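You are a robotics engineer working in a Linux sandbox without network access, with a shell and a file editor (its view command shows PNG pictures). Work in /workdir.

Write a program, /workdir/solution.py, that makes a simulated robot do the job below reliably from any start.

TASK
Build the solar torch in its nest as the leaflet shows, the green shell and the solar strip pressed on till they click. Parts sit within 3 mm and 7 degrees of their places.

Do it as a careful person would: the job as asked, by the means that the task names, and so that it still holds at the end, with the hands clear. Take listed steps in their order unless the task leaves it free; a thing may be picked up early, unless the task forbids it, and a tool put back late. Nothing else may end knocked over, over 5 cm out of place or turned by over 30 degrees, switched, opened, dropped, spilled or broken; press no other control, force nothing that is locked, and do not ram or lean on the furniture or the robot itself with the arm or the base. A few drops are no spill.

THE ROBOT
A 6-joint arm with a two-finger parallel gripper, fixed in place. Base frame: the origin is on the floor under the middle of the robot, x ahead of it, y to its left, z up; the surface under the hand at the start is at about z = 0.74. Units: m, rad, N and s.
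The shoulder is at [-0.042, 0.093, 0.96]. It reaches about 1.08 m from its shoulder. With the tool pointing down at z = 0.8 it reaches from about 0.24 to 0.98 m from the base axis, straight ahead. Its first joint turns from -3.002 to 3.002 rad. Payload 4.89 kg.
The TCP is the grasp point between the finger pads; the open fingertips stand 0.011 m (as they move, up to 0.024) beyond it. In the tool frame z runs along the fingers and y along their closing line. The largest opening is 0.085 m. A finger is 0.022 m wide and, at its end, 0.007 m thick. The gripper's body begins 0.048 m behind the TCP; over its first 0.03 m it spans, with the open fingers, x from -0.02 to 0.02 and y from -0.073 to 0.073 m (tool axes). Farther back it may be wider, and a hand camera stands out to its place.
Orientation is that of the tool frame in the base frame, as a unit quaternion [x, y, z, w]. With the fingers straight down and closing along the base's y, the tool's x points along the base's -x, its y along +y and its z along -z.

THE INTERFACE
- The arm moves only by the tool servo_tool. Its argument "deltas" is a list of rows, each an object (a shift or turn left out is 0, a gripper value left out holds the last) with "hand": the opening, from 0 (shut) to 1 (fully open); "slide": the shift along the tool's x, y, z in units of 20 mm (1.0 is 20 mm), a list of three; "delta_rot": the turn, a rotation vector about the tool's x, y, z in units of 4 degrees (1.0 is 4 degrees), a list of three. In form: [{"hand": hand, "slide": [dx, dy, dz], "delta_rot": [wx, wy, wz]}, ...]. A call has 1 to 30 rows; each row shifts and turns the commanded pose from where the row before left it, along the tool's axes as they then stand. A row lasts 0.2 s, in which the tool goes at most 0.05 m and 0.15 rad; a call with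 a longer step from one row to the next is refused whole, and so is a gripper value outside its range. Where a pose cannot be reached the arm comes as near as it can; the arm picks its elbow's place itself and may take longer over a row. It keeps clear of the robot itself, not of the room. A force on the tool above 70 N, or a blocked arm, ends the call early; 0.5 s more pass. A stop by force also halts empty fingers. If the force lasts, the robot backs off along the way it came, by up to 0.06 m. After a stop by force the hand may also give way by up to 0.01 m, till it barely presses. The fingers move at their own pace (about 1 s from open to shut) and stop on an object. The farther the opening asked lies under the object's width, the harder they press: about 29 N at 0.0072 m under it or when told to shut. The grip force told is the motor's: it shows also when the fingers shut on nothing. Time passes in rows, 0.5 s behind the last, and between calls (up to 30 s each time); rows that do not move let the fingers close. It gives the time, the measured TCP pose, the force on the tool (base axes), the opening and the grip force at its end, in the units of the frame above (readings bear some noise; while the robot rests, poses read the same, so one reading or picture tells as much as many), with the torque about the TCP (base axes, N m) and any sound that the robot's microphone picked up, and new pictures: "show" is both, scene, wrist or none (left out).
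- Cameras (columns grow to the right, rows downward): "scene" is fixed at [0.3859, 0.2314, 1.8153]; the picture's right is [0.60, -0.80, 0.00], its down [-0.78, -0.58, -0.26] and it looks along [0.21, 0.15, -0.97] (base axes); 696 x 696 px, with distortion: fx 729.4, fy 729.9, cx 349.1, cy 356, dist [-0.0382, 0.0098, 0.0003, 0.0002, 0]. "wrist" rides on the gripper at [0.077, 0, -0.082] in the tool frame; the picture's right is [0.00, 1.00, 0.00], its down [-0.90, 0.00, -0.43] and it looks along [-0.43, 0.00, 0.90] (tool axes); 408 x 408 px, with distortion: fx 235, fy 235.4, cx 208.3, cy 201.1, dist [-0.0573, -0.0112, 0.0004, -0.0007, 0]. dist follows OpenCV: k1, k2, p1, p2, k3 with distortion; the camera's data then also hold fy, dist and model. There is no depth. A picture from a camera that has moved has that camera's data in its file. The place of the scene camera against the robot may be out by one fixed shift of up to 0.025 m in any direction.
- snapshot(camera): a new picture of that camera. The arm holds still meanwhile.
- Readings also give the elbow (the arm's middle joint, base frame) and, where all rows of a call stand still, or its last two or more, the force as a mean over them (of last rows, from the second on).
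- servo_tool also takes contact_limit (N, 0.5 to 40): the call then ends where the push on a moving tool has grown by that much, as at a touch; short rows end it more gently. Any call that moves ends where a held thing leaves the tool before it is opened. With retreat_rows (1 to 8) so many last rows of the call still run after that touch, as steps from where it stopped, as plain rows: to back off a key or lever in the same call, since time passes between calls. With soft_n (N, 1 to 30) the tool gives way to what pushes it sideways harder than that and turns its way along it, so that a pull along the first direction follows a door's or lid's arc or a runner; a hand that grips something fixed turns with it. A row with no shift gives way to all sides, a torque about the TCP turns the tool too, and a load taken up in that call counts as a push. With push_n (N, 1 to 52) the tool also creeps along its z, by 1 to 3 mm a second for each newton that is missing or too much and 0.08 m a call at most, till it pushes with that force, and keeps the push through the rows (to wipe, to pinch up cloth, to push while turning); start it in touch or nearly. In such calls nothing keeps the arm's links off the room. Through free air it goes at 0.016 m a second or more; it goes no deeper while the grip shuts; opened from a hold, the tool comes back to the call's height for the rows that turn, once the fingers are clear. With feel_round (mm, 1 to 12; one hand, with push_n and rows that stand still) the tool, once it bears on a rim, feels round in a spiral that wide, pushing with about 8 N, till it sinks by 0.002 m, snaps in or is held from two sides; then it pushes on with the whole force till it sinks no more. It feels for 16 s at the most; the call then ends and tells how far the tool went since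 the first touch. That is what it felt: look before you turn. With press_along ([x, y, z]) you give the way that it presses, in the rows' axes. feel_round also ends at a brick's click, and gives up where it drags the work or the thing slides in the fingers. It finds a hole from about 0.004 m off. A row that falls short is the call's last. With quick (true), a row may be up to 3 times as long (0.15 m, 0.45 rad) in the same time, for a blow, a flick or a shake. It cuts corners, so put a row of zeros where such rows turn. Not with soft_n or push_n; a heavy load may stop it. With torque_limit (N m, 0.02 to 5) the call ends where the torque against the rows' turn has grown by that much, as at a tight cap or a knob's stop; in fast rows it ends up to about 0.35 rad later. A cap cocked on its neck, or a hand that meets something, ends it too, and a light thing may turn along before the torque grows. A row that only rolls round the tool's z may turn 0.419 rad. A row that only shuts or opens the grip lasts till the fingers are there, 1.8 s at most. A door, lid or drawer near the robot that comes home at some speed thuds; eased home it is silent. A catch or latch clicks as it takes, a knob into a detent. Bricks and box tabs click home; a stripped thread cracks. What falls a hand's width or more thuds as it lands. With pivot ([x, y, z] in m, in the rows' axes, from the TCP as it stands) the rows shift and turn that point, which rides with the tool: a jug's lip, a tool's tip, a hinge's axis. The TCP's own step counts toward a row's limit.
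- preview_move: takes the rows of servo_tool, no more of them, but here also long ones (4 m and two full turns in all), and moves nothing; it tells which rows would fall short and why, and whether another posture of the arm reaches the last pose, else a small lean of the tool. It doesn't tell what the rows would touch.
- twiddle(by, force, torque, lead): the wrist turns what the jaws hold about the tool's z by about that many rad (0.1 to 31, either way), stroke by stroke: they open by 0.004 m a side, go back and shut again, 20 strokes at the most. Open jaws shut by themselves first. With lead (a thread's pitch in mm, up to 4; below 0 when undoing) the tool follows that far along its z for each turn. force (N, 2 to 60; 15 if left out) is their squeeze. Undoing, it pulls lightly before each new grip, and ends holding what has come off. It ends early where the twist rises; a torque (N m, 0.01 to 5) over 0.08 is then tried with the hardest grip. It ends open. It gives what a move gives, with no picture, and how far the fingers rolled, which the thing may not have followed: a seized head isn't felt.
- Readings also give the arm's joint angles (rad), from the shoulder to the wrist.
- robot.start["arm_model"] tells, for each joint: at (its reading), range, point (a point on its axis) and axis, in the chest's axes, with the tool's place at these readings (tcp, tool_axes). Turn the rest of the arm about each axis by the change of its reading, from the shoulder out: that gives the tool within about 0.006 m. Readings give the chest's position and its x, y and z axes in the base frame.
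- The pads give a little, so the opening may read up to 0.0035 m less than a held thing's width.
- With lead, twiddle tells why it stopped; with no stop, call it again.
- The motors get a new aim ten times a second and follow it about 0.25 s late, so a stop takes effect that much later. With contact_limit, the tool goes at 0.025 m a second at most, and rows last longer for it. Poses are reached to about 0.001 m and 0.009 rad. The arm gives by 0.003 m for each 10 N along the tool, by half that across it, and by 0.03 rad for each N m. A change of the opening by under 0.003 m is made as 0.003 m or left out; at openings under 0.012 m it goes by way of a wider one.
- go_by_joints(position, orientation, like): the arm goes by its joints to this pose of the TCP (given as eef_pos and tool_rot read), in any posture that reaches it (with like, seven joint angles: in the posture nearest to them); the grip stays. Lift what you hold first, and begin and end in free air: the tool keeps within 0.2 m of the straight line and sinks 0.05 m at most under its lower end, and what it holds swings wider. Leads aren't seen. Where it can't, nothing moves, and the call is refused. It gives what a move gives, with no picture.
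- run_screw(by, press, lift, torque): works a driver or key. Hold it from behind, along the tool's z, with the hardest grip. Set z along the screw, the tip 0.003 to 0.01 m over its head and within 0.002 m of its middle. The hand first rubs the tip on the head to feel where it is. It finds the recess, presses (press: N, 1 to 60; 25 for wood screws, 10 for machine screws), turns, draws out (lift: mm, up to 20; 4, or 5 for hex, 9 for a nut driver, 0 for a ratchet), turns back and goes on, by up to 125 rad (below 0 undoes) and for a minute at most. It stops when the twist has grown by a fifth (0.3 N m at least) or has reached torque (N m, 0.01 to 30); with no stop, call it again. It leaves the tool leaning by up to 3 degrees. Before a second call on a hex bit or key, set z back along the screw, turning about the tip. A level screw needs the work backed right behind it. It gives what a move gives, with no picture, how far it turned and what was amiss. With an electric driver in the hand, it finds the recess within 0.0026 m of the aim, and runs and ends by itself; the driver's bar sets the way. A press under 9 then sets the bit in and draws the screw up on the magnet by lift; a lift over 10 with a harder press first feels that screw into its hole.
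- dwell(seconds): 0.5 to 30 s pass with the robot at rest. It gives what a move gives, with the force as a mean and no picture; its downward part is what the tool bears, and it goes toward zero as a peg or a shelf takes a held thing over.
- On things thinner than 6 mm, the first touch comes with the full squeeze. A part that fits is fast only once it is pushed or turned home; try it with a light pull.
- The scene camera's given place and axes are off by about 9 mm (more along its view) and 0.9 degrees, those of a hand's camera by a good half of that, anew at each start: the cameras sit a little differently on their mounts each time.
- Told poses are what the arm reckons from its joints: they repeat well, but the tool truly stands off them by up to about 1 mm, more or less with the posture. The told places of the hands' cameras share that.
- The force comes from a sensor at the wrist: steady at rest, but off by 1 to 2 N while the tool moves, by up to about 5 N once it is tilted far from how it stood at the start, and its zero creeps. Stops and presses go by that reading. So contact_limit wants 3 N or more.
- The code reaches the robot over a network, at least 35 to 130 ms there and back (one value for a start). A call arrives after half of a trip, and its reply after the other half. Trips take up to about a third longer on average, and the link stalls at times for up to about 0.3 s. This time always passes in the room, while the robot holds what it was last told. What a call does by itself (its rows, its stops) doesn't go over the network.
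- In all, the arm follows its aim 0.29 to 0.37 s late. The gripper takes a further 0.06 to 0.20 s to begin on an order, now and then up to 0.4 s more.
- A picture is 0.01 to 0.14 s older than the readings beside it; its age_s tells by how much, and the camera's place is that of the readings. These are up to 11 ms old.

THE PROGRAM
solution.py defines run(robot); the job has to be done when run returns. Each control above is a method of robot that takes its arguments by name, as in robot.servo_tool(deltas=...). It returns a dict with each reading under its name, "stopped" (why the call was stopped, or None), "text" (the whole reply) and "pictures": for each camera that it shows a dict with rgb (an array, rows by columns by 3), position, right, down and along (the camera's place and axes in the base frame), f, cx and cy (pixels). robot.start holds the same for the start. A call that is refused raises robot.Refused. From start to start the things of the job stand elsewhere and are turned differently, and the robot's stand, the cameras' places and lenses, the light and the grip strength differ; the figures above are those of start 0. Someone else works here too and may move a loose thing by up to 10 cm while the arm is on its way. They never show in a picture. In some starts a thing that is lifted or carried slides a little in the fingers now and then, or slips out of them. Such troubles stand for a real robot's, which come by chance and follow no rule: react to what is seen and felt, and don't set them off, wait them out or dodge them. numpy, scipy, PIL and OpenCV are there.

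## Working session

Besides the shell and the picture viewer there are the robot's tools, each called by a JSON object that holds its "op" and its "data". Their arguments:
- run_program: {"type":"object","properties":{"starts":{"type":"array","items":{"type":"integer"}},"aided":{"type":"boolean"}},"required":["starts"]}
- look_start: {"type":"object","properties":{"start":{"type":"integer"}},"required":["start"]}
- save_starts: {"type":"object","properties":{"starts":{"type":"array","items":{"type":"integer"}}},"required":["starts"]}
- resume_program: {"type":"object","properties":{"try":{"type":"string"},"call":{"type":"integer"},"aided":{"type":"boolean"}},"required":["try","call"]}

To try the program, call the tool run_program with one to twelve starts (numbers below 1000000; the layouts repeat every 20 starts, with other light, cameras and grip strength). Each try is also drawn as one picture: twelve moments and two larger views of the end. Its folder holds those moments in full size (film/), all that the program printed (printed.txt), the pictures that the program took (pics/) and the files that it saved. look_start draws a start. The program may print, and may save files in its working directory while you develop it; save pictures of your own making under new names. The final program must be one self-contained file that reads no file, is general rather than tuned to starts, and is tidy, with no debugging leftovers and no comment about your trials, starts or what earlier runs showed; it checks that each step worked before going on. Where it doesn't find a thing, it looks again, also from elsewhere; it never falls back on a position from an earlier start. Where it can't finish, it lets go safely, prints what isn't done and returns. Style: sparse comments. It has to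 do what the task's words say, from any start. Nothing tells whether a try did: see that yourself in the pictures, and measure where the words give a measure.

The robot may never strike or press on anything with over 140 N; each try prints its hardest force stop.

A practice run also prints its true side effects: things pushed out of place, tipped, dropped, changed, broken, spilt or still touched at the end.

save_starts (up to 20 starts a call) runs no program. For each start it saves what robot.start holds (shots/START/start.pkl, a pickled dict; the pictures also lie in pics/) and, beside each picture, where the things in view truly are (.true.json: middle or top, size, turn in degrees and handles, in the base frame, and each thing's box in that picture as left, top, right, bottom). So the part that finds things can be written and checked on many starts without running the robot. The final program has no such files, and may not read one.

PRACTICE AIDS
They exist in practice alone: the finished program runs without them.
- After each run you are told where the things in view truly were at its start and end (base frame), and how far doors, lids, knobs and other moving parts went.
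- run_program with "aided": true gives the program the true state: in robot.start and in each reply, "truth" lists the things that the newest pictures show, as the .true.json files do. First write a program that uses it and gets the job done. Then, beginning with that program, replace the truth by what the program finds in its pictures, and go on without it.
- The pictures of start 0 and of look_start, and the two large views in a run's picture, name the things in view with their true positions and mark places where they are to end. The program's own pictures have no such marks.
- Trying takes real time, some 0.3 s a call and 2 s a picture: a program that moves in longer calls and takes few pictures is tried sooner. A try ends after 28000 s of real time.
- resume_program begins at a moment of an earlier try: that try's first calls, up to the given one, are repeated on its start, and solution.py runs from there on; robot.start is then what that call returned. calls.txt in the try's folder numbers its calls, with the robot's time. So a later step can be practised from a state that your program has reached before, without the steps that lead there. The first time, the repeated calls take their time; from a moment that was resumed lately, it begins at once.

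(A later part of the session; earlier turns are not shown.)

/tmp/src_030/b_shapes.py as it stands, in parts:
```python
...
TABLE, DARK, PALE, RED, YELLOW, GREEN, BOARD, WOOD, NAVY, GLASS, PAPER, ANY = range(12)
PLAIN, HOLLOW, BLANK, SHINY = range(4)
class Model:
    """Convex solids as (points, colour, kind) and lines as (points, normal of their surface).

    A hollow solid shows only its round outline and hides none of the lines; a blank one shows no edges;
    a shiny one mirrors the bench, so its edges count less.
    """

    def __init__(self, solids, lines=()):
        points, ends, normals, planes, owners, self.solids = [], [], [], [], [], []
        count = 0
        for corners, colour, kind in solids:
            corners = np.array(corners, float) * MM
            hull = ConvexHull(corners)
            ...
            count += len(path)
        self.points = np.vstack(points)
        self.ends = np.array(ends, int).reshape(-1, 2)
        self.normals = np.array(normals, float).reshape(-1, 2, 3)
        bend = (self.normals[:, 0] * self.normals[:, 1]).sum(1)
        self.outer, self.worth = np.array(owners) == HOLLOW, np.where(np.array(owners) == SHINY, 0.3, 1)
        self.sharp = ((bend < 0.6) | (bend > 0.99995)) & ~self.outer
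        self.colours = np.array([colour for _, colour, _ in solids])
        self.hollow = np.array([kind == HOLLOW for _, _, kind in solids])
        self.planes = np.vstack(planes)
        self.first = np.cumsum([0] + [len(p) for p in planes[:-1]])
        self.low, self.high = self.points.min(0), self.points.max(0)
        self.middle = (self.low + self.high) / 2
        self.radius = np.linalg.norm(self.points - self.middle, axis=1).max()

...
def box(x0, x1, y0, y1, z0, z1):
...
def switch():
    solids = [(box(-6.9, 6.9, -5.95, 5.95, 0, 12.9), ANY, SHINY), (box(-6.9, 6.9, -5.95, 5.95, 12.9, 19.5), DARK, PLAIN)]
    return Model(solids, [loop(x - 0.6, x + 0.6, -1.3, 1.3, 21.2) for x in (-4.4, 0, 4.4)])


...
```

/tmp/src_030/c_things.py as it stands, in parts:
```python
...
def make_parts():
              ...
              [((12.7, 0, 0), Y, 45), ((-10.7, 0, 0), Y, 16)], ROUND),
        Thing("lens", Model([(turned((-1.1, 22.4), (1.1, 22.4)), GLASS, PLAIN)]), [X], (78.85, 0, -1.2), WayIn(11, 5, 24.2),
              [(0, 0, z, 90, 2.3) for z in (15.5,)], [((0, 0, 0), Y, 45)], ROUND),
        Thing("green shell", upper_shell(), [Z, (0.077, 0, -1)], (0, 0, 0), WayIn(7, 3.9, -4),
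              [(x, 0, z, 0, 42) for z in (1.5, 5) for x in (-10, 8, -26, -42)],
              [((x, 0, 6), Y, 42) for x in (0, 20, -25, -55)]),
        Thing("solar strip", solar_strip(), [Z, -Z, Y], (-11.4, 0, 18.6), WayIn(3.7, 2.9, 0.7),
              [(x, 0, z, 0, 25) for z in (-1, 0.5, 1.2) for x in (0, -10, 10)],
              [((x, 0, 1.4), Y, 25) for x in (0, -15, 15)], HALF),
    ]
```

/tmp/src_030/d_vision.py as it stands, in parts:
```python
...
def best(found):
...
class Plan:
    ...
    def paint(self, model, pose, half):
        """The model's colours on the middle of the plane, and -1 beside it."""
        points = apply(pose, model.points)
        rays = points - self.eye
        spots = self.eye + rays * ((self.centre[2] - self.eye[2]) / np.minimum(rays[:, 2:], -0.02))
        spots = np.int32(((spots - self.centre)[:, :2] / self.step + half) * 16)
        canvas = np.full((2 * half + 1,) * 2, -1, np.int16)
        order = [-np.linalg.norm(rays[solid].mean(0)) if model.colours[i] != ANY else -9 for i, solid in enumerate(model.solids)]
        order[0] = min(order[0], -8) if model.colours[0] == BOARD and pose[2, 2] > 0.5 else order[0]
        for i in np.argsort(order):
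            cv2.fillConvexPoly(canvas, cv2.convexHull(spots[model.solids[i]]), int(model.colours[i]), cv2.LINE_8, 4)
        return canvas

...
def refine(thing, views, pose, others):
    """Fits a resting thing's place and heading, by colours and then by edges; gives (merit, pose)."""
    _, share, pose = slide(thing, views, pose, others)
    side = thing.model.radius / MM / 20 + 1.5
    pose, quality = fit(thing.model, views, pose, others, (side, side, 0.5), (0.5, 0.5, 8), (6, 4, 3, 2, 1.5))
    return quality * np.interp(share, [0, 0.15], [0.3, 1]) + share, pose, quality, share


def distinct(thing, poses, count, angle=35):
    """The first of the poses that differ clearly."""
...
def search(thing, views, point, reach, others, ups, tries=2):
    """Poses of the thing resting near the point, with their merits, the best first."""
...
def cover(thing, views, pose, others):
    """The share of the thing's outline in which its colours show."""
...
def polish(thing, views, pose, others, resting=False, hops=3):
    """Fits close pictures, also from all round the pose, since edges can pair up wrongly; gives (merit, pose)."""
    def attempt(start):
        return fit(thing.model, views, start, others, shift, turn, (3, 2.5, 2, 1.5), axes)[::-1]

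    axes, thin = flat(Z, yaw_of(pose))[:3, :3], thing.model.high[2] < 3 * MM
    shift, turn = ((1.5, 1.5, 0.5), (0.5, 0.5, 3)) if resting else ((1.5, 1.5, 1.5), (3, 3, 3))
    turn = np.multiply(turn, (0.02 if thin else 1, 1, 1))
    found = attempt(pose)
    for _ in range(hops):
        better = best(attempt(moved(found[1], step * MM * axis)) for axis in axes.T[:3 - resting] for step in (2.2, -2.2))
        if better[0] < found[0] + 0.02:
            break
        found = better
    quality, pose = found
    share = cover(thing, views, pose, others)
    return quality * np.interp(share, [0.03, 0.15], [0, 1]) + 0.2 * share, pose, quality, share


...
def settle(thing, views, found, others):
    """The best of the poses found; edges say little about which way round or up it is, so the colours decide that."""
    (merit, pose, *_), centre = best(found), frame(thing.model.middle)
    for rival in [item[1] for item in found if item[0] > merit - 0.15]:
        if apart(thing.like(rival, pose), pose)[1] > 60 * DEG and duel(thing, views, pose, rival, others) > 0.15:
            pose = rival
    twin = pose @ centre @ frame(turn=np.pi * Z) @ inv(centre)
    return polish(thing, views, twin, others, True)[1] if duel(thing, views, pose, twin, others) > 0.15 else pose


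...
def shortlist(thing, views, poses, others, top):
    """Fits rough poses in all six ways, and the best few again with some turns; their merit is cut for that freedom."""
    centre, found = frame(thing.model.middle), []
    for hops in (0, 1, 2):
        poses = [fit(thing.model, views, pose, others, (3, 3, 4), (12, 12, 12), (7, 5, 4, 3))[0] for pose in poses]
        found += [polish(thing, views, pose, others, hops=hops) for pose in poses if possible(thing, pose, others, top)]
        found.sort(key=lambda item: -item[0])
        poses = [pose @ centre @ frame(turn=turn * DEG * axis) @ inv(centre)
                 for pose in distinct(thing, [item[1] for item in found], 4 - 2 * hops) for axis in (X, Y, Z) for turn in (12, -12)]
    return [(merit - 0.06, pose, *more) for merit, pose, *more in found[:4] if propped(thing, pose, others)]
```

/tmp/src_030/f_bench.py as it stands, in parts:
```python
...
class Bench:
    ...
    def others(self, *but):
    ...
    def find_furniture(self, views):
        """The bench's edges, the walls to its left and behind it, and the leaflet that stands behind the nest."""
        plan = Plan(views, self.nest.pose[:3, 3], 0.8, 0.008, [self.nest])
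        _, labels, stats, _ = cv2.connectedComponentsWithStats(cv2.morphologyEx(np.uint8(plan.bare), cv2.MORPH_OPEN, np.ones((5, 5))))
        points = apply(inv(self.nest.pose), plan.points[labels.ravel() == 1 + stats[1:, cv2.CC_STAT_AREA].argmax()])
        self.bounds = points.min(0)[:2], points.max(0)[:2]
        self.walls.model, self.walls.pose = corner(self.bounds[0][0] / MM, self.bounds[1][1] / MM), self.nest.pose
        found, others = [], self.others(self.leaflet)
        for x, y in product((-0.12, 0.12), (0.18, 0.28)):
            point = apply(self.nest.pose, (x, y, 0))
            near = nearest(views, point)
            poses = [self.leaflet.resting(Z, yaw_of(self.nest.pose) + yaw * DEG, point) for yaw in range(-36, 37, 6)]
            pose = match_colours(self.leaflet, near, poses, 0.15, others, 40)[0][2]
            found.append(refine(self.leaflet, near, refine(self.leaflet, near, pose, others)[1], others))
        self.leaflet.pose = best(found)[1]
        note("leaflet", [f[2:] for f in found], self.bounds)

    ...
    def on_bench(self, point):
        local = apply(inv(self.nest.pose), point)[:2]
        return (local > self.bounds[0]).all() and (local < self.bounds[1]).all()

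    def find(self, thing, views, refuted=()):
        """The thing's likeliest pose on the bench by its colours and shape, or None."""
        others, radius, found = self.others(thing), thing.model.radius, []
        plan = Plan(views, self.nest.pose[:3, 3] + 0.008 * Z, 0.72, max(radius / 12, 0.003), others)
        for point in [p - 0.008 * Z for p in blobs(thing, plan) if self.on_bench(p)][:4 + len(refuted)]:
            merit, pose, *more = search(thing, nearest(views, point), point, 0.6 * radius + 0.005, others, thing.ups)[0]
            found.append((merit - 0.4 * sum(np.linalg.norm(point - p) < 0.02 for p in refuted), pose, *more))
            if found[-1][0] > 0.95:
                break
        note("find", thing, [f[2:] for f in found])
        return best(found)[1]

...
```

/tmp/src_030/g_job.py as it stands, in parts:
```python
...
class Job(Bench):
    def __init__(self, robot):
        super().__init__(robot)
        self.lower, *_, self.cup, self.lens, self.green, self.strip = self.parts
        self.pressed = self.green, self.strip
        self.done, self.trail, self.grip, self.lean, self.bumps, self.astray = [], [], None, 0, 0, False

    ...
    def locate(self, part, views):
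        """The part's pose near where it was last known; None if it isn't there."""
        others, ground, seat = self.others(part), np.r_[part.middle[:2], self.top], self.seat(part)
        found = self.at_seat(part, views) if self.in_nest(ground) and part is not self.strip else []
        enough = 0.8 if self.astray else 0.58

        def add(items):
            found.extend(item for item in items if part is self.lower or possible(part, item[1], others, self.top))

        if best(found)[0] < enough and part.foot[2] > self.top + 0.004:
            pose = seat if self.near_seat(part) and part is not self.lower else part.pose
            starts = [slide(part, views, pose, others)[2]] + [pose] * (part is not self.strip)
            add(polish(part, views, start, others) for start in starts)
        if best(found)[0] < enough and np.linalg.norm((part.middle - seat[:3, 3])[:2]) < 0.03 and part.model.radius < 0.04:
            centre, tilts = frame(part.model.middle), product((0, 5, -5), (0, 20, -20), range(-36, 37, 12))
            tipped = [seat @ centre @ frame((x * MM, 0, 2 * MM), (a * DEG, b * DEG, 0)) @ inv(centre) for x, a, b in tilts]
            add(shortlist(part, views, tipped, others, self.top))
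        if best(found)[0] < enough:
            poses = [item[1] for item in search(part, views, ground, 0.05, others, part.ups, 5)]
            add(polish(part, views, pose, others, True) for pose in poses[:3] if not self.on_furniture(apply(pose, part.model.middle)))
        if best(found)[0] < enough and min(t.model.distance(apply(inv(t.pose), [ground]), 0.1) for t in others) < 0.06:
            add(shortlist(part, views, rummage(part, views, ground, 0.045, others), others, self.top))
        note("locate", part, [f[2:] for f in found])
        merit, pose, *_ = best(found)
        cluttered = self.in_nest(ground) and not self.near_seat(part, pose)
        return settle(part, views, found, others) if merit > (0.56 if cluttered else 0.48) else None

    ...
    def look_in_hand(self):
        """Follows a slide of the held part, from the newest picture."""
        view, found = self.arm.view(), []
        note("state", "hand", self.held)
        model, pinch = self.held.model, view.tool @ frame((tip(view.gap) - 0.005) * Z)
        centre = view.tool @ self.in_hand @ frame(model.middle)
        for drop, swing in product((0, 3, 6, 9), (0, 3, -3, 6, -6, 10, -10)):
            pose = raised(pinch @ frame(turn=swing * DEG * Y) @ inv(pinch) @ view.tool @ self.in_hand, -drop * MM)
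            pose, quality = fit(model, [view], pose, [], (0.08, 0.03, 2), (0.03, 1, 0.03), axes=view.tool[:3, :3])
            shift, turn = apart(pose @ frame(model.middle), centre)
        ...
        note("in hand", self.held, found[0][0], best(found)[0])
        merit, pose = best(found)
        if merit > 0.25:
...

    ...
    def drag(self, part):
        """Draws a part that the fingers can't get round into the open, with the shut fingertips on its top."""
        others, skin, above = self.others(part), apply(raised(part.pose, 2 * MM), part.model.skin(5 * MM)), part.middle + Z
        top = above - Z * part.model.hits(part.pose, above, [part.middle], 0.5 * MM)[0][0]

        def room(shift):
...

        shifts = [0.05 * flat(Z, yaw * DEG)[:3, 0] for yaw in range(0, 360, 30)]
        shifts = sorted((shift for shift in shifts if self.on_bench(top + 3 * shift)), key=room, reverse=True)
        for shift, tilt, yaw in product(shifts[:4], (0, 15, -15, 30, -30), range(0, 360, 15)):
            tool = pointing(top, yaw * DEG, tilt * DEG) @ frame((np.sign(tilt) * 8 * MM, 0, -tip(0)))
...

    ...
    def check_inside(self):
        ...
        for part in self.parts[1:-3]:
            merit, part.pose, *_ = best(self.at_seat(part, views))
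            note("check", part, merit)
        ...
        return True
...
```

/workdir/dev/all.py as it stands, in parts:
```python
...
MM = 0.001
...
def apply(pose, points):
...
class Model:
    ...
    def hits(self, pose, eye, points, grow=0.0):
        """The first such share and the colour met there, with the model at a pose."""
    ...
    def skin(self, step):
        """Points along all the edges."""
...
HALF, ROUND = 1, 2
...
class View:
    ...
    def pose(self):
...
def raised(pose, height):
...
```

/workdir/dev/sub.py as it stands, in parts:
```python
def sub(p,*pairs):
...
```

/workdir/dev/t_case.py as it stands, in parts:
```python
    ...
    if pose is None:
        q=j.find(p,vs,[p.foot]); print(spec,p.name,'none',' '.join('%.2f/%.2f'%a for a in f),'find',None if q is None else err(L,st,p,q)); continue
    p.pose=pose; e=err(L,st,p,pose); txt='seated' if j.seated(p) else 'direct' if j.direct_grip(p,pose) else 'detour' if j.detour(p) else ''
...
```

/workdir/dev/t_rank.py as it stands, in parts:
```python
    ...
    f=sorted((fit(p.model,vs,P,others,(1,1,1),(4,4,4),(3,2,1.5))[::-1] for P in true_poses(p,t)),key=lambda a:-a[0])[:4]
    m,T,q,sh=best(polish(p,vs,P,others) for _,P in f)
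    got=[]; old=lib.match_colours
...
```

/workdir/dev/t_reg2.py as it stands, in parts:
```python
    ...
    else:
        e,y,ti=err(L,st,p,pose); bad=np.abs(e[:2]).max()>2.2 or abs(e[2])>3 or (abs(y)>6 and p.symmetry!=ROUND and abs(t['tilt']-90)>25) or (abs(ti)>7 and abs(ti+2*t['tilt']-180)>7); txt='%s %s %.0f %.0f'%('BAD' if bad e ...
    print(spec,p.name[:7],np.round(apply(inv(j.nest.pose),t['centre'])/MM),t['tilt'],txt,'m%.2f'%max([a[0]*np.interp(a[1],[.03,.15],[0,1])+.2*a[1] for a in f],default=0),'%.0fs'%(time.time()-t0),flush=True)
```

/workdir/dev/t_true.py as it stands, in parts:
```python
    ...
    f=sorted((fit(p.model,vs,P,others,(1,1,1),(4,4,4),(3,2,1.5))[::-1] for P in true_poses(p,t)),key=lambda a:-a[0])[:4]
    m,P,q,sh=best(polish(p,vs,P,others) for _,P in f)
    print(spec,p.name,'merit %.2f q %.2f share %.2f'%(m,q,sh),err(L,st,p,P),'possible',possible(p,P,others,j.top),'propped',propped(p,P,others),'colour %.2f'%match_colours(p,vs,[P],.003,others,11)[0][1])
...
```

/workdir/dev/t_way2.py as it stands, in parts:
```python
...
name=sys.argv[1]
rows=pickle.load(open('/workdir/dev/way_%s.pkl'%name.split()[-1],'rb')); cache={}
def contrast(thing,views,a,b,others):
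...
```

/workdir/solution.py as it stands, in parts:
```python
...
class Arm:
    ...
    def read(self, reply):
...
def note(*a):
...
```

```bash
cd /workdir/dev; export OMP_NUM_THREADS=1 OPENBLAS_NUM_THREADS=1; python3 - <<'E'
import sys; sys.path.insert(0,'/workdir/dev')
from sub import sub
sub('src/b_shapes.py',
("    a shiny one mirrors the bench, so its edges count less.","    a shiny one mirrors the bench, so its edges count less and only its upper face shows its colour."),
("        self.hollow = np.array([kind == HOLLOW for _, _, kind in solids])\n","        self.hollow, self.shiny = (np.array([kind == k for _, _, kind in solids]) for k in (HOLLOW, SHINY))\n"),
("(box(-6.9, 6.9, -5.95, 5.95, 0, 12.9), ANY, SHINY)","(box(-6.9, 6.9, -5.95, 5.95, 0, 12.9), PALE, SHINY)"))
sub('src/d_vision.py',
("""            cv2.fillConvexPoly(canvas, cv2.convexHull(spots[model.solids[i]]), int(model.colours[i]), cv2.LINE_8, 4)
""","""            corners = spots[model.solids[i]]
            if model.shiny[i]:
                cv2.fillConvexPoly(canvas, cv2.convexHull(corners), ANY, cv2.LINE_8, 4)
                corners = corners[np.argsort(points[model.solids[i], 2])[-4:]]
            cv2.fillConvexPoly(canvas, cv2.convexHull(corners), int(model.colours[i]), cv2.LINE_8, 4)
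"""))
sub('src/f_bench.py',
("if self.on_bench(p)][:4 + len(refuted)]","if self.on_bench(p)][:10 + len(refuted)]"),
("return (local > self.bounds[0]).all() and (local < self.bounds[1]).all()","return (local > self.bounds[0] + 0.03).all() and (local < self.bounds[1] - 0.03).all()"))
sub('dev/t_reg2.py',("and abs(ti+2*t['tilt']-180)>7)","and (abs(ti+2*t['tilt']-180)>7 or p.symmetry!=ROUND))"))
E
(python3 t_reg2.py 0 2 0 $(cat sw.txt) > /tmp/sw_new0.txt &  python3 t_reg2.py 1 2 0 $(cat sw.txt) > /tmp/sw_new1.txt; wait); cat /tmp/sw_new?.txt | sort > /tmp/sw_new.txt; grep -c ok /tmp/sw_new.txt; awk '{ if ($0 !~ /\] [0-7] ok/) print }' /tmp/sw_new.txt; for f in old new; do grep -E '\] [0-7] ok' /tmp/sw_$f.txt | grep -o 'm0...' | sort | tr '\n' ' '; echo; done;  python3 t_sw.py 017/24 019/53 029/92 030/101 | cut -c1-70
```

```text
71
017/28/100 switch [  -1. -140.    6.] 90 ok [-0.3 -0.2 -0.2] -1 -0 m0.60 2s
019/55/115 switch [-54. 151.   7.] 90 ok [-1.2  1.   0.7] -23 -0 m0.70 2s
019/57/112 switch [31.  0. 38.] 3 BAD [-0.3  1.2  0.8] 4 8 m0.63 59s
025/68/128 switch [64. -2. 26.] 13 NONE m0.59 39s
025/69/102 switch [-29. 173.   6.] 90 ok [ 0.3 -0.8 -0.3] 0 0 m0.62 2s
025/72/206 switch [-12.  30.  16.] 90 NONE m0.24 37s
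028/81/118 switch [  56. -266.    6.] 90 ok [ 0.3 -0.2  0.2] 1 -0 m0.68 2s
028/83/157 switch [-281.  301.    6.] 90 ok [ 0.1 -0.1 -0.4] -1 -0 m0.75 2s
030/102/138 switch [31. -1. 38.] 3 NONE m0.61 62s
030/103/106 switch [-5. 82.  7.] 90 ok [ 0.1  0.2 -0.5] -0 -0 m0.72 3s
030/103/114 switch [ -5. 125.   7.] 90 ok [-0.1 -0.  -0.5] 0 0 m0.66 2s
030/103/122 switch [-54. 126.   7.] 90 ok [-0.3  0.1 -0.4] -0 -0 m0.73 2s
030/103/130 switch [-103.  125.    6.] 90 ok [-0.1 -0.7  0.3] -82 -0 m0.69 2s
030/103/143 switch [   7. -138.   11.] 180 ok [ 0.6  0.1 -0.2] 1 -0 m0.78 2s
030/103/156 switch [32. -1. 38.] 180 BAD [-1.1  1.9  2.9] -88 -8 m0.76 60s
m0.55 m0.57 m0.57 m0.58 m0.58 m0.60 m0.60 m0.61 m0.61 m0.62 m0.62 m0.62 m0.62 m0.62 m0.62 m0.62 m0.63 m0.64 m0.65 m0.65 m0.66 m0.66 m0.66 m0.67 m0.67 m0.67 m0.68 m0.68 m0.68 m0.69 m0.70 m0.71 m0.71 m0.72 m0.72 m0.72 m0.72 m0.72 m0.73 m0.73 m0.73 m0.73 m0.73 m0.74 m0.74 m0.75 m0.75 m0.76 m0.76 m0.77 m0.77 m0.78 m0.78 m0.78 m0.79 m0.79 m0.79 m0.80 m0.80 m0.81 m0.82 m0.83 
m0.55 m0.57 m0.57 m0.58 m0.58 m0.60 m0.60 m0.61 m0.61 m0.62 m0.62 m0.62 m0.62 m0.62 m0.62 m0.62 m0.63 m0.64 m0.64 m0.65 m0.65 m0.66 m0.66 m0.67 m0.67 m0.68 m0.68 m0.68 m0.69 m0.70 m0.71 m0.71 m0.72 m0.72 m0.72 m0.72 m0.72 m0.73 m0.73 m0.73 m0.73 m0.73 m0.74 m0.74 m0.75 m0.75 m0.76 m0.76 m0.77 m0.77 m0.78 m0.78 m0.78 m0.79 m0.79 m0.79 m0.80 m0.80 m0.81 m0.82 m0.83 
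017/24 blobs 9 rank [5] at true 0.99 q 0.78 share 0.21 first [(265, -2
019/53 blobs 6 rank [4] at true 0.82 q 0.58 share 0.24 first [(351, -3
029/92 blobs 15 rank [6] at true 0.83 q 0.58 share 0.26 first [(275, 3
030/101 blobs 13 rank [10] at true 0.90 q 0.77 share 0.15 first [(222,
```

```bash
cd /workdir/dev; export OMP_NUM_THREADS=1 OPENBLAS_NUM_THREADS=1; python3 - <<'E'
import sys; sys.path.insert(0,'/workdir/dev')
from sub import sub
sub('src/f_bench.py',("[:10 + len(refuted)]","[:16]"))
sub('src/c_things.py',("[((x, 0, 1.4), Y, 25) for x in (0, -15, 15)]","[((x, 0, 1.4), Y, 25) for x in (0, 15, 32)]"))
sub('src/g_job.py',
("self.lower, *_, self.cup,","self.lower, *_, self.switch, self.cup,"),
("enough = 0.8 if self.astray else 0.58","enough = 0.8 if self.astray else 0.5 if part is self.switch else 0.58"),
("""        others, skin, above = self.others(part), apply(raised(part.pose, 2 * MM), part.model.skin(5 * MM)), part.middle + Z
        top = above - Z * part.model.hits(part.pose, above, [part.middle], 0.5 * MM)[0][0]
""","""        others, skin = self.others(part), apply(raised(part.pose, 2 * MM), part.model.skin(5 * MM))
        spots = [part.middle + k * part.model.radius * part.pose[:3, 0] for k in (0, 0.7, -0.7) if not k or part.model.radius > 0.04]
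        tops = [spot + Z * (1 - part.model.hits(part.pose, spot + Z, [spot], 0.5 * MM)[0][0]) for spot in spots]
"""),
("if self.on_bench(top + 3 * shift))","if self.on_bench(part.middle + 3 * shift))"),
("for shift, tilt, yaw in product(shifts[:4],","for top, shift, tilt, yaw in product(tops, shifts[:4],"))
E
python3 t_case.py 030/103/310 030/110/190 030/110/199 028/80/210 029/96/202 029/96/211; python3 t_reg2.py 0 1 0 019/57/112 030/102/138
```

```text
030/103/310 solar strip [ 0.67 -0.04  0.05] 0 2 0.82/0.48 0.82/0.48 0.82/0.48 0.82/0.48 drag [ 25.11 -43.24   0.05] tilt 0 at [ 99. -27.  10.] 49s
030/110/190 solar strip [ 0.14  0.66 -0.92] 0 -3 0.59/0.28 0.59/0.09 0.76/0.68 0.76/0.68 0.76/0.68 0.75/0.68 direct at [ 56. -49.   9.] 55s
030/110/199 solar strip [-0.39  0.22 -0.62] -0 -2 0.57/0.30 0.20/0.34 0.83/0.32 0.83/0.32 0.83/0.32 0.83/0.32 direct at [ 57. -51.   9.] 51s
028/80/210 solar strip [ 0.92  1.45 -1.87] -1 0 0.88/0.19 drag [-13.    48.28  -0.12] tilt 0 at [-6. 12. 58.] 4s
029/96/202 solar strip [-0.25  0.48 -4.01] -0 -10 0.27/0.00 0.66/0.72 0.10/0.52 0.18/0.32 direct at [339. -98.   2.] 3s
029/96/211 solar strip [-0.45  0.06  0.34] 1 0 0.59/0.49 0.36/0.31 0.59/0.31 drag [ 12.9  -48.31   0.  ] tilt 0 at [ 341. -100.   12.] 47s
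019/57/112 switch [31.  0. 38.] 3 ok [ 0.7  0.7 -0.1] -0 -0 m0.57 1s
030/102/138 switch [31. -1. 38.] 3 ok [ 0.3 -0.3  0.8] -1 -0 m0.53 1s
```

```bash
cd /workdir/dev; export OMP_NUM_THREADS=1 OPENBLAS_NUM_THREADS=1; python3 - <<'E'
import sys; sys.path.insert(0,'/workdir/dev')
from sub import sub
sub('src/d_vision.py',
("+ share, pose, quality, share\n\n\ndef distinct","+ share, pose\n\n\ndef distinct"),
("+ 0.2 * share, pose, quality, share","+ 0.2 * share, pose"),
("(merit, pose, *_), centre = best(found)","(merit, pose), centre = best(found)"),
("[(merit - 0.06, pose, *more) for merit, pose, *more in found[:4]","[(merit - 0.06, pose) for merit, pose in found[:4]"))
sub('src/f_bench.py',
("merit, pose, *more = search(","merit, pose = search("),
("for p in refuted), pose, *more))","for p in refuted), pose))"),
('note("find", thing, [f[2:] for f in found])','note("find", thing, [f[0] for f in found])'),
('note("leaflet", [f[2:] for f in found]','note("leaflet", [f[0] for f in found]'))
sub('src/g_job.py',
('note("locate", part, [f[2:] for f in found])','note("locate", part, [f[0] for f in found])'),
("merit, pose, *_ = best(found)","merit, pose = best(found)"),
("merit, part.pose, *_ = best(","merit, part.pose = best("))
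sub('dev/t_reg2.py',("max([a[0]*np.interp(a[1],[.03,.15],[0,1])+.2*a[1] for a in f],default=0)","max(f,default=0)"))
s=open('t_case.py').read().replace("'%.2f/%.2f'%a for a in f","'%.2f'%a for a in f"); open('t_case.py','w').write(s)
s=open('t_true.py').read().replace("m,P,q,sh=best(polish(p,vs,P,others) for _,P in f)","m,P=best(polish(p,vs,P,others) for _,P in f); sh=cover(p,vs,P,others); q=m-.2*sh"); open('t_true.py','w').write(s)
s=open('t_rank.py').read().replace("m,T,q,sh=","m,T="); open('t_rank.py','w').write(s)
E
cat > build_final.sh <<'E'
#!/bin/bash
cd /workdir; cat src/[a-z]_*.py | grep -vE '^\s*note\(' > solution.py; python3 -m py_compile solution.py && python3 -m pyflakes solution.py; grep -n 'note(' solution.py; wc -l solution.py
E
chmod +x build_final.sh; ./build_final.sh; awk 'length>135' ../solution.py | wc -l; awk 'length>120' ../solution.py | wc -l; python3 t_reg2.py 0 1 0 019/57/112 030/103/143 028/87/130
./build_inject.sh '["lower shell","pin block","battery","circuit board","switch","lamp cup","lens","green shell","solar strip"]' 3
```

```text
1655 solution.py
3
42
019/57/112 switch [31.  0. 38.] 3 ok [ 0.7  0.7 -0.1] -0 -0 m0.57 1s
030/103/143 switch [   7. -138.   11.] 180 ok [ 0.6  0.1 -0.2] 1 -0 m0.78 2s
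028/87/130 lens [175. -40.  19.] 180 NONE m0.31 18s
python3.13: No module named pyflakes
```

{"op": "run_program", "data": {"starts": [112,113,114,115,116,117,118,119,120,121,122,123], "aided": true}}

```text
start 112: the program ran to its end; ended at 717 s after 190 calls; force stops 0; side effects: none; picture: runs/031_start112/film.png
truly, at the start (base frame, m): lower shell middle [0.35, 0.441, 0.75], turned -16.0 degrees; charging pin block middle [0.726, -0.058, 0.751], turned -40.0 degrees; torch battery middle [0.56, 0.167, 0.751], turned -38.0 degrees; circuit board middle [0.898, -0.025, 0.747], turned -80.0 degrees; switch block middle [0.65, 0.385, 0.75], turned 18.0 degrees; lamp cup middle [0.743, 0.103, 0.771], turned -135.0 degrees; round lens middle [0.699, 0.147, 0.771], turned -45.0 degrees; upper shell middle [0.446, 0.606, 0.754], turned -119.0 degrees; solar strip middle [0.812, 0.034, 0.76], turned -45.0 degrees
truly, at the end (base frame, m): lower shell middle [0.599, 0.302, 0.767], turned -45.0 degrees; upper shell middle [0.6, 0.302, 0.794], turned -45.0 degrees; solar strip middle [0.592, 0.311, 0.798], turned -46.0 degrees; leaflet middle [0.823, 0.476, 0.873], turned -46.0 degrees
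lower shell: INJECT lower shell left the tool
pin block: it has been moved
pin block: INJECT pin block left the tool
battery: INJECT battery left the tool
The torch is built.

start 113: the program ran to its end; ended at 566 s after 187 calls; force stops 0; side effects: none; picture: runs/031_start113/film.png
truly, at the start (base frame, m): lower shell middle [0.013, 0.549, 0.75], turned -2.0 degrees; charging pin block middle [0.126, 0.669, 0.751], turned 14.0 degrees; torch battery middle [0.463, 0.403, 0.751], turned 67.0 degrees; circuit board middle [0.14, 0.38, 0.747], turned -105.0 degrees; switch block middle [0.167, 0.659, 0.75], turned 103.0 degrees; lamp cup middle [0.453, 0.498, 0.771], turned -90.0 degrees; round lens middle [0.39, 0.498, 0.771], turned 0.0 degrees; upper shell middle [-0.111, 0.687, 0.754], turned -122.0 degrees; solar strip middle [0.55, 0.498, 0.76], turned 0.0 degrees
truly, at the end (base frame, m): lower shell middle [0.211, 0.539, 0.767], turned 0.0 degrees; upper shell middle [0.211, 0.54, 0.794], turned 0.0 degrees; solar strip middle [0.199, 0.54, 0.798], turned 0.0 degrees; leaflet middle [0.228, 0.819, 0.873], turned 1.0 degrees
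pin block: INJECT pin block left the tool
lamp cup: INJECT lamp cup left the tool
solar strip: INJECT solar strip left the tool
The torch is built.

start 114: the program ran to its end; ended at 1026 s after 275 calls; force stops 0; side effects: none; picture: runs/031_start114/film.png
truly, at the start (base frame, m): lower shell middle [0.085, 0.465, 0.75], turned 12.0 degrees; charging pin block middle [0.477, 0.651, 0.751], turned 140.0 degrees; torch battery middle [0.582, 0.819, 0.751], turned -113.0 degrees; circuit board middle [0.674, 0.618, 0.747], turned -14.0 degrees; switch block middle [0.254, 0.663, 0.75], turned 177.0 degrees; lamp cup middle [0.503, 0.548, 0.771], turned -90.0 degrees; round lens middle [0.44, 0.548, 0.771], turned 0.0 degrees; upper shell middle [-0.044, 0.603, 0.754], turned -27.0 degrees; solar strip middle [0.6, 0.548, 0.76], turned 0.0 degrees
truly, at the end (base frame, m): upper shell middle [0.261, 0.587, 0.794], turned 0.0 degrees; solar strip middle [0.249, 0.587, 0.798], turned 1.0 degrees; leaflet middle [0.271, 0.854, 0.873], turned 4.0 degrees
lower shell: INJECT lower shell left the tool
lens: INJECT lens left the tool
lens: stopped in row 11: the held thing left the tool; the commanded pose is now the measured one
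lens: there is no free way
lens: there is no free way
lens: there is no free way
lens: there is no free way
lens: there is no free way
lens: stopped in row 2: the held thing left the tool; the commanded pose is now the measured one
solar strip: INJECT solar strip left the tool
The torch is built.

start 115: the program ran to its end; ended at 897 s after 278 calls; force stops 0; side effects: none; picture: runs/031_start115/film.png
truly, at the start (base frame, m): lower shell middle [0.503, -0.023, 0.75], turned -104.0 degrees; charging pin block middle [0.718, -0.652, 0.751], turned -144.0 degrees; torch battery middle [0.615, -0.701, 0.751], turned -6.0 degrees; circuit board middle [0.451, -0.457, 0.747], turned 14.0 degrees; switch block middle [0.711, -0.223, 0.75], turned -4.0 degrees; lamp cup middle [0.548, -0.553, 0.771], turned 180.0 degrees; round lens middle [0.548, -0.49, 0.771], turned -90.0 degrees; upper shell middle [0.617, 0.026, 0.754], turned -78.0 degrees; solar strip middle [0.548, -0.647, 0.76], turned -95.0 degrees; leaflet middle [0.872, -0.239, 0.873], turned -88.0 degrees
truly, at the end (base frame, m): lower shell middle [0.588, -0.31, 0.767], turned -91.0 degrees; round lens middle [0.586, -0.389, 0.779], turned 137.0 degrees; upper shell middle [0.587, -0.31, 0.794], turned -91.0 degrees; solar strip middle [0.587, -0.298, 0.798], turned -91.0 degrees; leaflet middle [0.872, -0.239, 0.873], turned -88.0 degrees
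pin block: INJECT pin block left the tool
circuit board: INJECT circuit board left the tool
lens: INJECT lens left the tool
The torch is built.

start 116: the program ran to its end; ended at 1106 s after 339 calls; force stops 0; side effects: none; picture: runs/031_start116/film.png
truly, at the start (base frame, m): lower shell middle [0.421, 0.292, 0.75], turned -48.0 degrees; charging pin block middle [0.777, -0.119, 0.751], turned -155.0 degrees; torch battery middle [0.61, 0.117, 0.751], turned -116.0 degrees; circuit board middle [0.715, 0.003, 0.747], turned 18.0 degrees; switch block middle [0.542, 0.338, 0.75], turned 147.0 degrees; lamp cup middle [0.814, 0.032, 0.771], turned -135.0 degrees; round lens middle [0.769, 0.076, 0.771], turned -45.0 degrees; upper shell middle [0.44, 0.489, 0.754], turned 144.0 degrees; solar strip middle [0.88, -0.041, 0.76], turned -43.0 degrees
truly, at the end (base frame, m): lower shell middle [0.671, 0.232, 0.767], turned -45.0 degrees; upper shell middle [0.671, 0.231, 0.794], turned -45.0 degrees; solar strip middle [0.662, 0.239, 0.798], turned -44.0 degrees; leaflet middle [0.897, 0.321, 0.873], turned -28.0 degrees
battery: INJECT battery left the tool
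lens: INJECT lens left the tool
lens: the fingers did not close on it
lens: it has been moved
lens: it does not go in
lens: stopped in row 2: the held thing left the tool; the commanded pose is now the measured one
lens: stopped in row 2: the held thing left the tool; the commanded pose is now the measured one
lens: stopped in row 26: the held thing left the tool; the commanded pose is now the measured one
green shell: INJECT green shell left the tool
The torch is built.

start 117: the program ran to its end; ended at 617 s after 191 calls; force stops 0; side effects: none; picture: runs/031_start117/film.png
truly, at the start (base frame, m): lower shell middle [0.412, 0.371, 0.75], turned -51.0 degrees; charging pin block middle [0.723, 0.318, 0.751], turned 110.0 degrees; torch battery middle [0.465, 0.229, 0.751], turned -21.0 degrees; circuit board middle [0.868, 0.188, 0.747], turned 175.0 degrees; switch block middle [0.571, 0.445, 0.75], turned -72.0 degrees; lamp cup middle [0.743, 0.103, 0.771], turned -135.0 degrees; round lens middle [0.699, 0.147, 0.771], turned -45.0 degrees; upper shell middle [0.482, 0.506, 0.754], turned 63.0 degrees; solar strip middle [0.812, 0.034, 0.76], turned -45.0 degrees
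truly, at the end (base frame, m): lower shell middle [0.599, 0.303, 0.767], turned -45.0 degrees; upper shell middle [0.6, 0.303, 0.794], turned -45.0 degrees; solar strip middle [0.592, 0.312, 0.798], turned -45.0 degrees; leaflet middle [0.812, 0.49, 0.873], turned -46.0 degrees
circuit board: INJECT circuit board left the tool
lamp cup: INJECT lamp cup left the tool
lens: INJECT lens left the tool
The torch is built.

start 118: the program ran to its end; ended at 652 s after 214 calls; force stops 0; side effects: none; picture: runs/031_start118/film.png
truly, at the start (base frame, m): lower shell middle [0.13, 0.457, 0.75], turned -4.0 degrees; charging pin block middle [0.529, 0.387, 0.751], turned 129.0 degrees; torch battery middle [0.275, 0.452, 0.751], turned 35.0 degrees; circuit board middle [0.547, 0.612, 0.747], turned 141.0 degrees; switch block middle [0.132, 0.563, 0.75], turned -30.0 degrees; lamp cup middle [0.553, 0.548, 0.771], turned -90.0 degrees; round lens middle [0.49, 0.548, 0.771], turned 0.0 degrees; upper shell middle [-0.006, 0.63, 0.754], turned -76.0 degrees; solar strip middle [0.65, 0.548, 0.76], turned 0.0 degrees
truly, at the end (base frame, m): lower shell middle [0.311, 0.589, 0.767], turned 0.0 degrees; upper shell middle [0.311, 0.588, 0.794], turned 0.0 degrees; solar strip middle [0.299, 0.587, 0.798], turned 0.0 degrees; leaflet middle [0.413, 0.765, 0.873], turned -1.0 degrees
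pin block: INJECT pin block left the tool
circuit board: INJECT circuit board left the tool
lens: INJECT lens left the tool
The torch is built.

start 119: the program ran to its end; ended at 665 s after 206 calls; force stops 0; side effects: none; picture: runs/031_start119/film.png
truly, at the start (base frame, m): lower shell middle [0.668, 0.078, 0.75], turned -112.0 degrees; charging pin block middle [0.737, -0.194, 0.751], turned -119.0 degrees; torch battery middle [0.729, -0.361, 0.751], turned 2.0 degrees; circuit board middle [0.51, -0.274, 0.747], turned -100.0 degrees; switch block middle [0.518, -0.065, 0.75], turned -90.0 degrees; lamp cup middle [0.548, -0.453, 0.771], turned 180.0 degrees; round lens middle [0.548, -0.39, 0.771], turned -90.0 degrees; upper shell middle [0.419, -0.218, 0.754], turned 108.0 degrees; solar strip middle [0.547, -0.556, 0.76], turned -89.0 degrees
truly, at the end (base frame, m): lower shell middle [0.587, -0.21, 0.767], turned -90.0 degrees; upper shell middle [0.588, -0.21, 0.794], turned -90.0 degrees; solar strip middle [0.589, -0.198, 0.798], turned -90.0 degrees; leaflet middle [0.877, -0.21, 0.873], turned -90.0 degrees
circuit board: INJECT circuit board left the tool
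switch: INJECT switch left the tool
solar strip: INJECT solar strip left the tool
The torch is built.

start 120: the program ran to its end; ended at 572 s after 197 calls; force stops 0; side effects: none; picture: runs/031_start120/film.png
truly, at the start (base frame, m): lower shell middle [0.568, 0.514, 0.75], turned -34.0 degrees; charging pin block middle [0.792, 0.211, 0.751], turned 149.0 degrees; torch battery middle [0.726, 0.336, 0.751], turned 118.0 degrees; circuit board middle [0.721, 0.454, 0.747], turned 61.0 degrees; switch block middle [0.661, 0.409, 0.75], turned -132.0 degrees; lamp cup middle [0.743, 0.173, 0.771], turned -135.0 degrees; round lens middle [0.699, 0.218, 0.771], turned -45.0 degrees; upper shell middle [0.506, 0.735, 0.754], turned 87.0 degrees; solar strip middle [0.818, 0.103, 0.76], turned -45.0 degrees
truly, at the end (base frame, m): lower shell middle [0.601, 0.374, 0.767], turned -44.0 degrees; upper shell middle [0.6, 0.373, 0.794], turned -44.0 degrees; solar strip middle [0.591, 0.381, 0.798], turned -44.0 degrees; leaflet middle [0.867, 0.519, 0.873], turned -44.0 degrees
lower shell: INJECT lower shell left the tool
circuit board: INJECT circuit board left the tool
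green shell: INJECT green shell left the tool
The torch is built.

start 121: the program ran to its end; ended at 642 s after 225 calls; force stops 0; side effects: none; picture: runs/031_start121/film.png
truly, at the start (base frame, m): lower shell middle [0.534, 0.526, 0.75], turned -58.0 degrees; charging pin block middle [0.756, 0.413, 0.751], turned -110.0 degrees; torch battery middle [0.724, 0.119, 0.751], turned 115.0 degrees; circuit board middle [0.827, 0.283, 0.747], turned -18.0 degrees; switch block middle [0.603, 0.304, 0.75], turned 65.0 degrees; lamp cup middle [0.814, 0.173, 0.771], turned -135.0 degrees; round lens middle [0.769, 0.218, 0.771], turned -45.0 degrees; upper shell middle [0.485, 0.351, 0.754], turned -63.0 degrees; solar strip middle [0.882, 0.105, 0.76], turned -45.0 degrees
truly, at the end (base frame, m): upper shell middle [0.67, 0.372, 0.794], turned -46.0 degrees; solar strip middle [0.661, 0.381, 0.798], turned -46.0 degrees; leaflet middle [0.871, 0.576, 0.873], turned -44.0 degrees
lower shell: INJECT lower shell left the tool
switch: INJECT switch left the tool
lens: INJECT lens left the tool
The torch is built.

start 122: the program ran to its end; ended at 996 s after 296 calls; force stops 0; side effects: none; picture: runs/031_start122/film.png
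truly, at the start (base frame, m): lower shell middle [0.792, 0.124, 0.75], turned -97.0 degrees; charging pin block middle [0.981, -0.455, 0.751], turned 26.0 degrees; torch battery middle [0.59, -0.171, 0.751], turned 116.0 degrees; circuit board middle [0.691, -0.363, 0.747], turned 46.0 degrees; switch block middle [0.595, 0.229, 0.75], turned -175.0 degrees; lamp cup middle [0.748, -0.353, 0.771], turned 180.0 degrees; round lens middle [0.748, -0.29, 0.771], turned -90.0 degrees; upper shell middle [0.905, 0.048, 0.754], turned -100.0 degrees; solar strip middle [0.748, -0.45, 0.76], turned -90.0 degrees
truly, at the end (base frame, m): lower shell middle [0.787, -0.11, 0.767], turned -90.0 degrees; upper shell middle [0.787, -0.11, 0.794], turned -90.0 degrees; solar strip middle [0.787, -0.098, 0.798], turned -90.0 degrees; leaflet middle [1.07, -0.119, 0.873], turned -88.0 degrees
lamp cup: INJECT lamp cup left the tool
lens: INJECT lens left the tool
solar strip: INJECT solar strip left the tool
solar strip: the fingers did not close on it
solar strip: the fingers did not close on it
solar strip: the fingers did not close on it
solar strip: the fingers did not close on it
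The torch is built.

start 123: the program ran to its end; ended at 778 s after 242 calls; force stops 0; side effects: none; picture: runs/031_start123/film.png
truly, at the start (base frame, m): lower shell middle [0.474, 0.016, 0.75], turned -110.0 degrees; charging pin block middle [0.462, -0.249, 0.751], turned -111.0 degrees; torch battery middle [0.688, -0.457, 0.751], turned 161.0 degrees; circuit board middle [0.51, -0.269, 0.747], turned -7.0 degrees; switch block middle [0.747, 0.033, 0.75], turned -23.0 degrees; lamp cup middle [0.548, -0.503, 0.771], turned 180.0 degrees; round lens middle [0.548, -0.44, 0.771], turned -90.0 degrees; upper shell middle [0.637, 0.004, 0.754], turned -59.0 degrees; solar strip middle [0.548, -0.595, 0.76], turned -83.0 degrees; leaflet middle [0.869, -0.275, 0.873], turned -86.0 degrees
truly, at the end (base frame, m): lower shell middle [0.589, -0.261, 0.767], turned -90.0 degrees; upper shell middle [0.588, -0.261, 0.794], turned -90.0 degrees; solar strip middle [0.588, -0.249, 0.798], turned 90.0 degrees; leaflet middle [0.869, -0.275, 0.873], turned -86.0 degrees
switch: the fingers did not close on it
lens: INJECT lens left the tool
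green shell: INJECT green shell left the tool
solar strip: INJECT solar strip left the tool
The torch is built.
```

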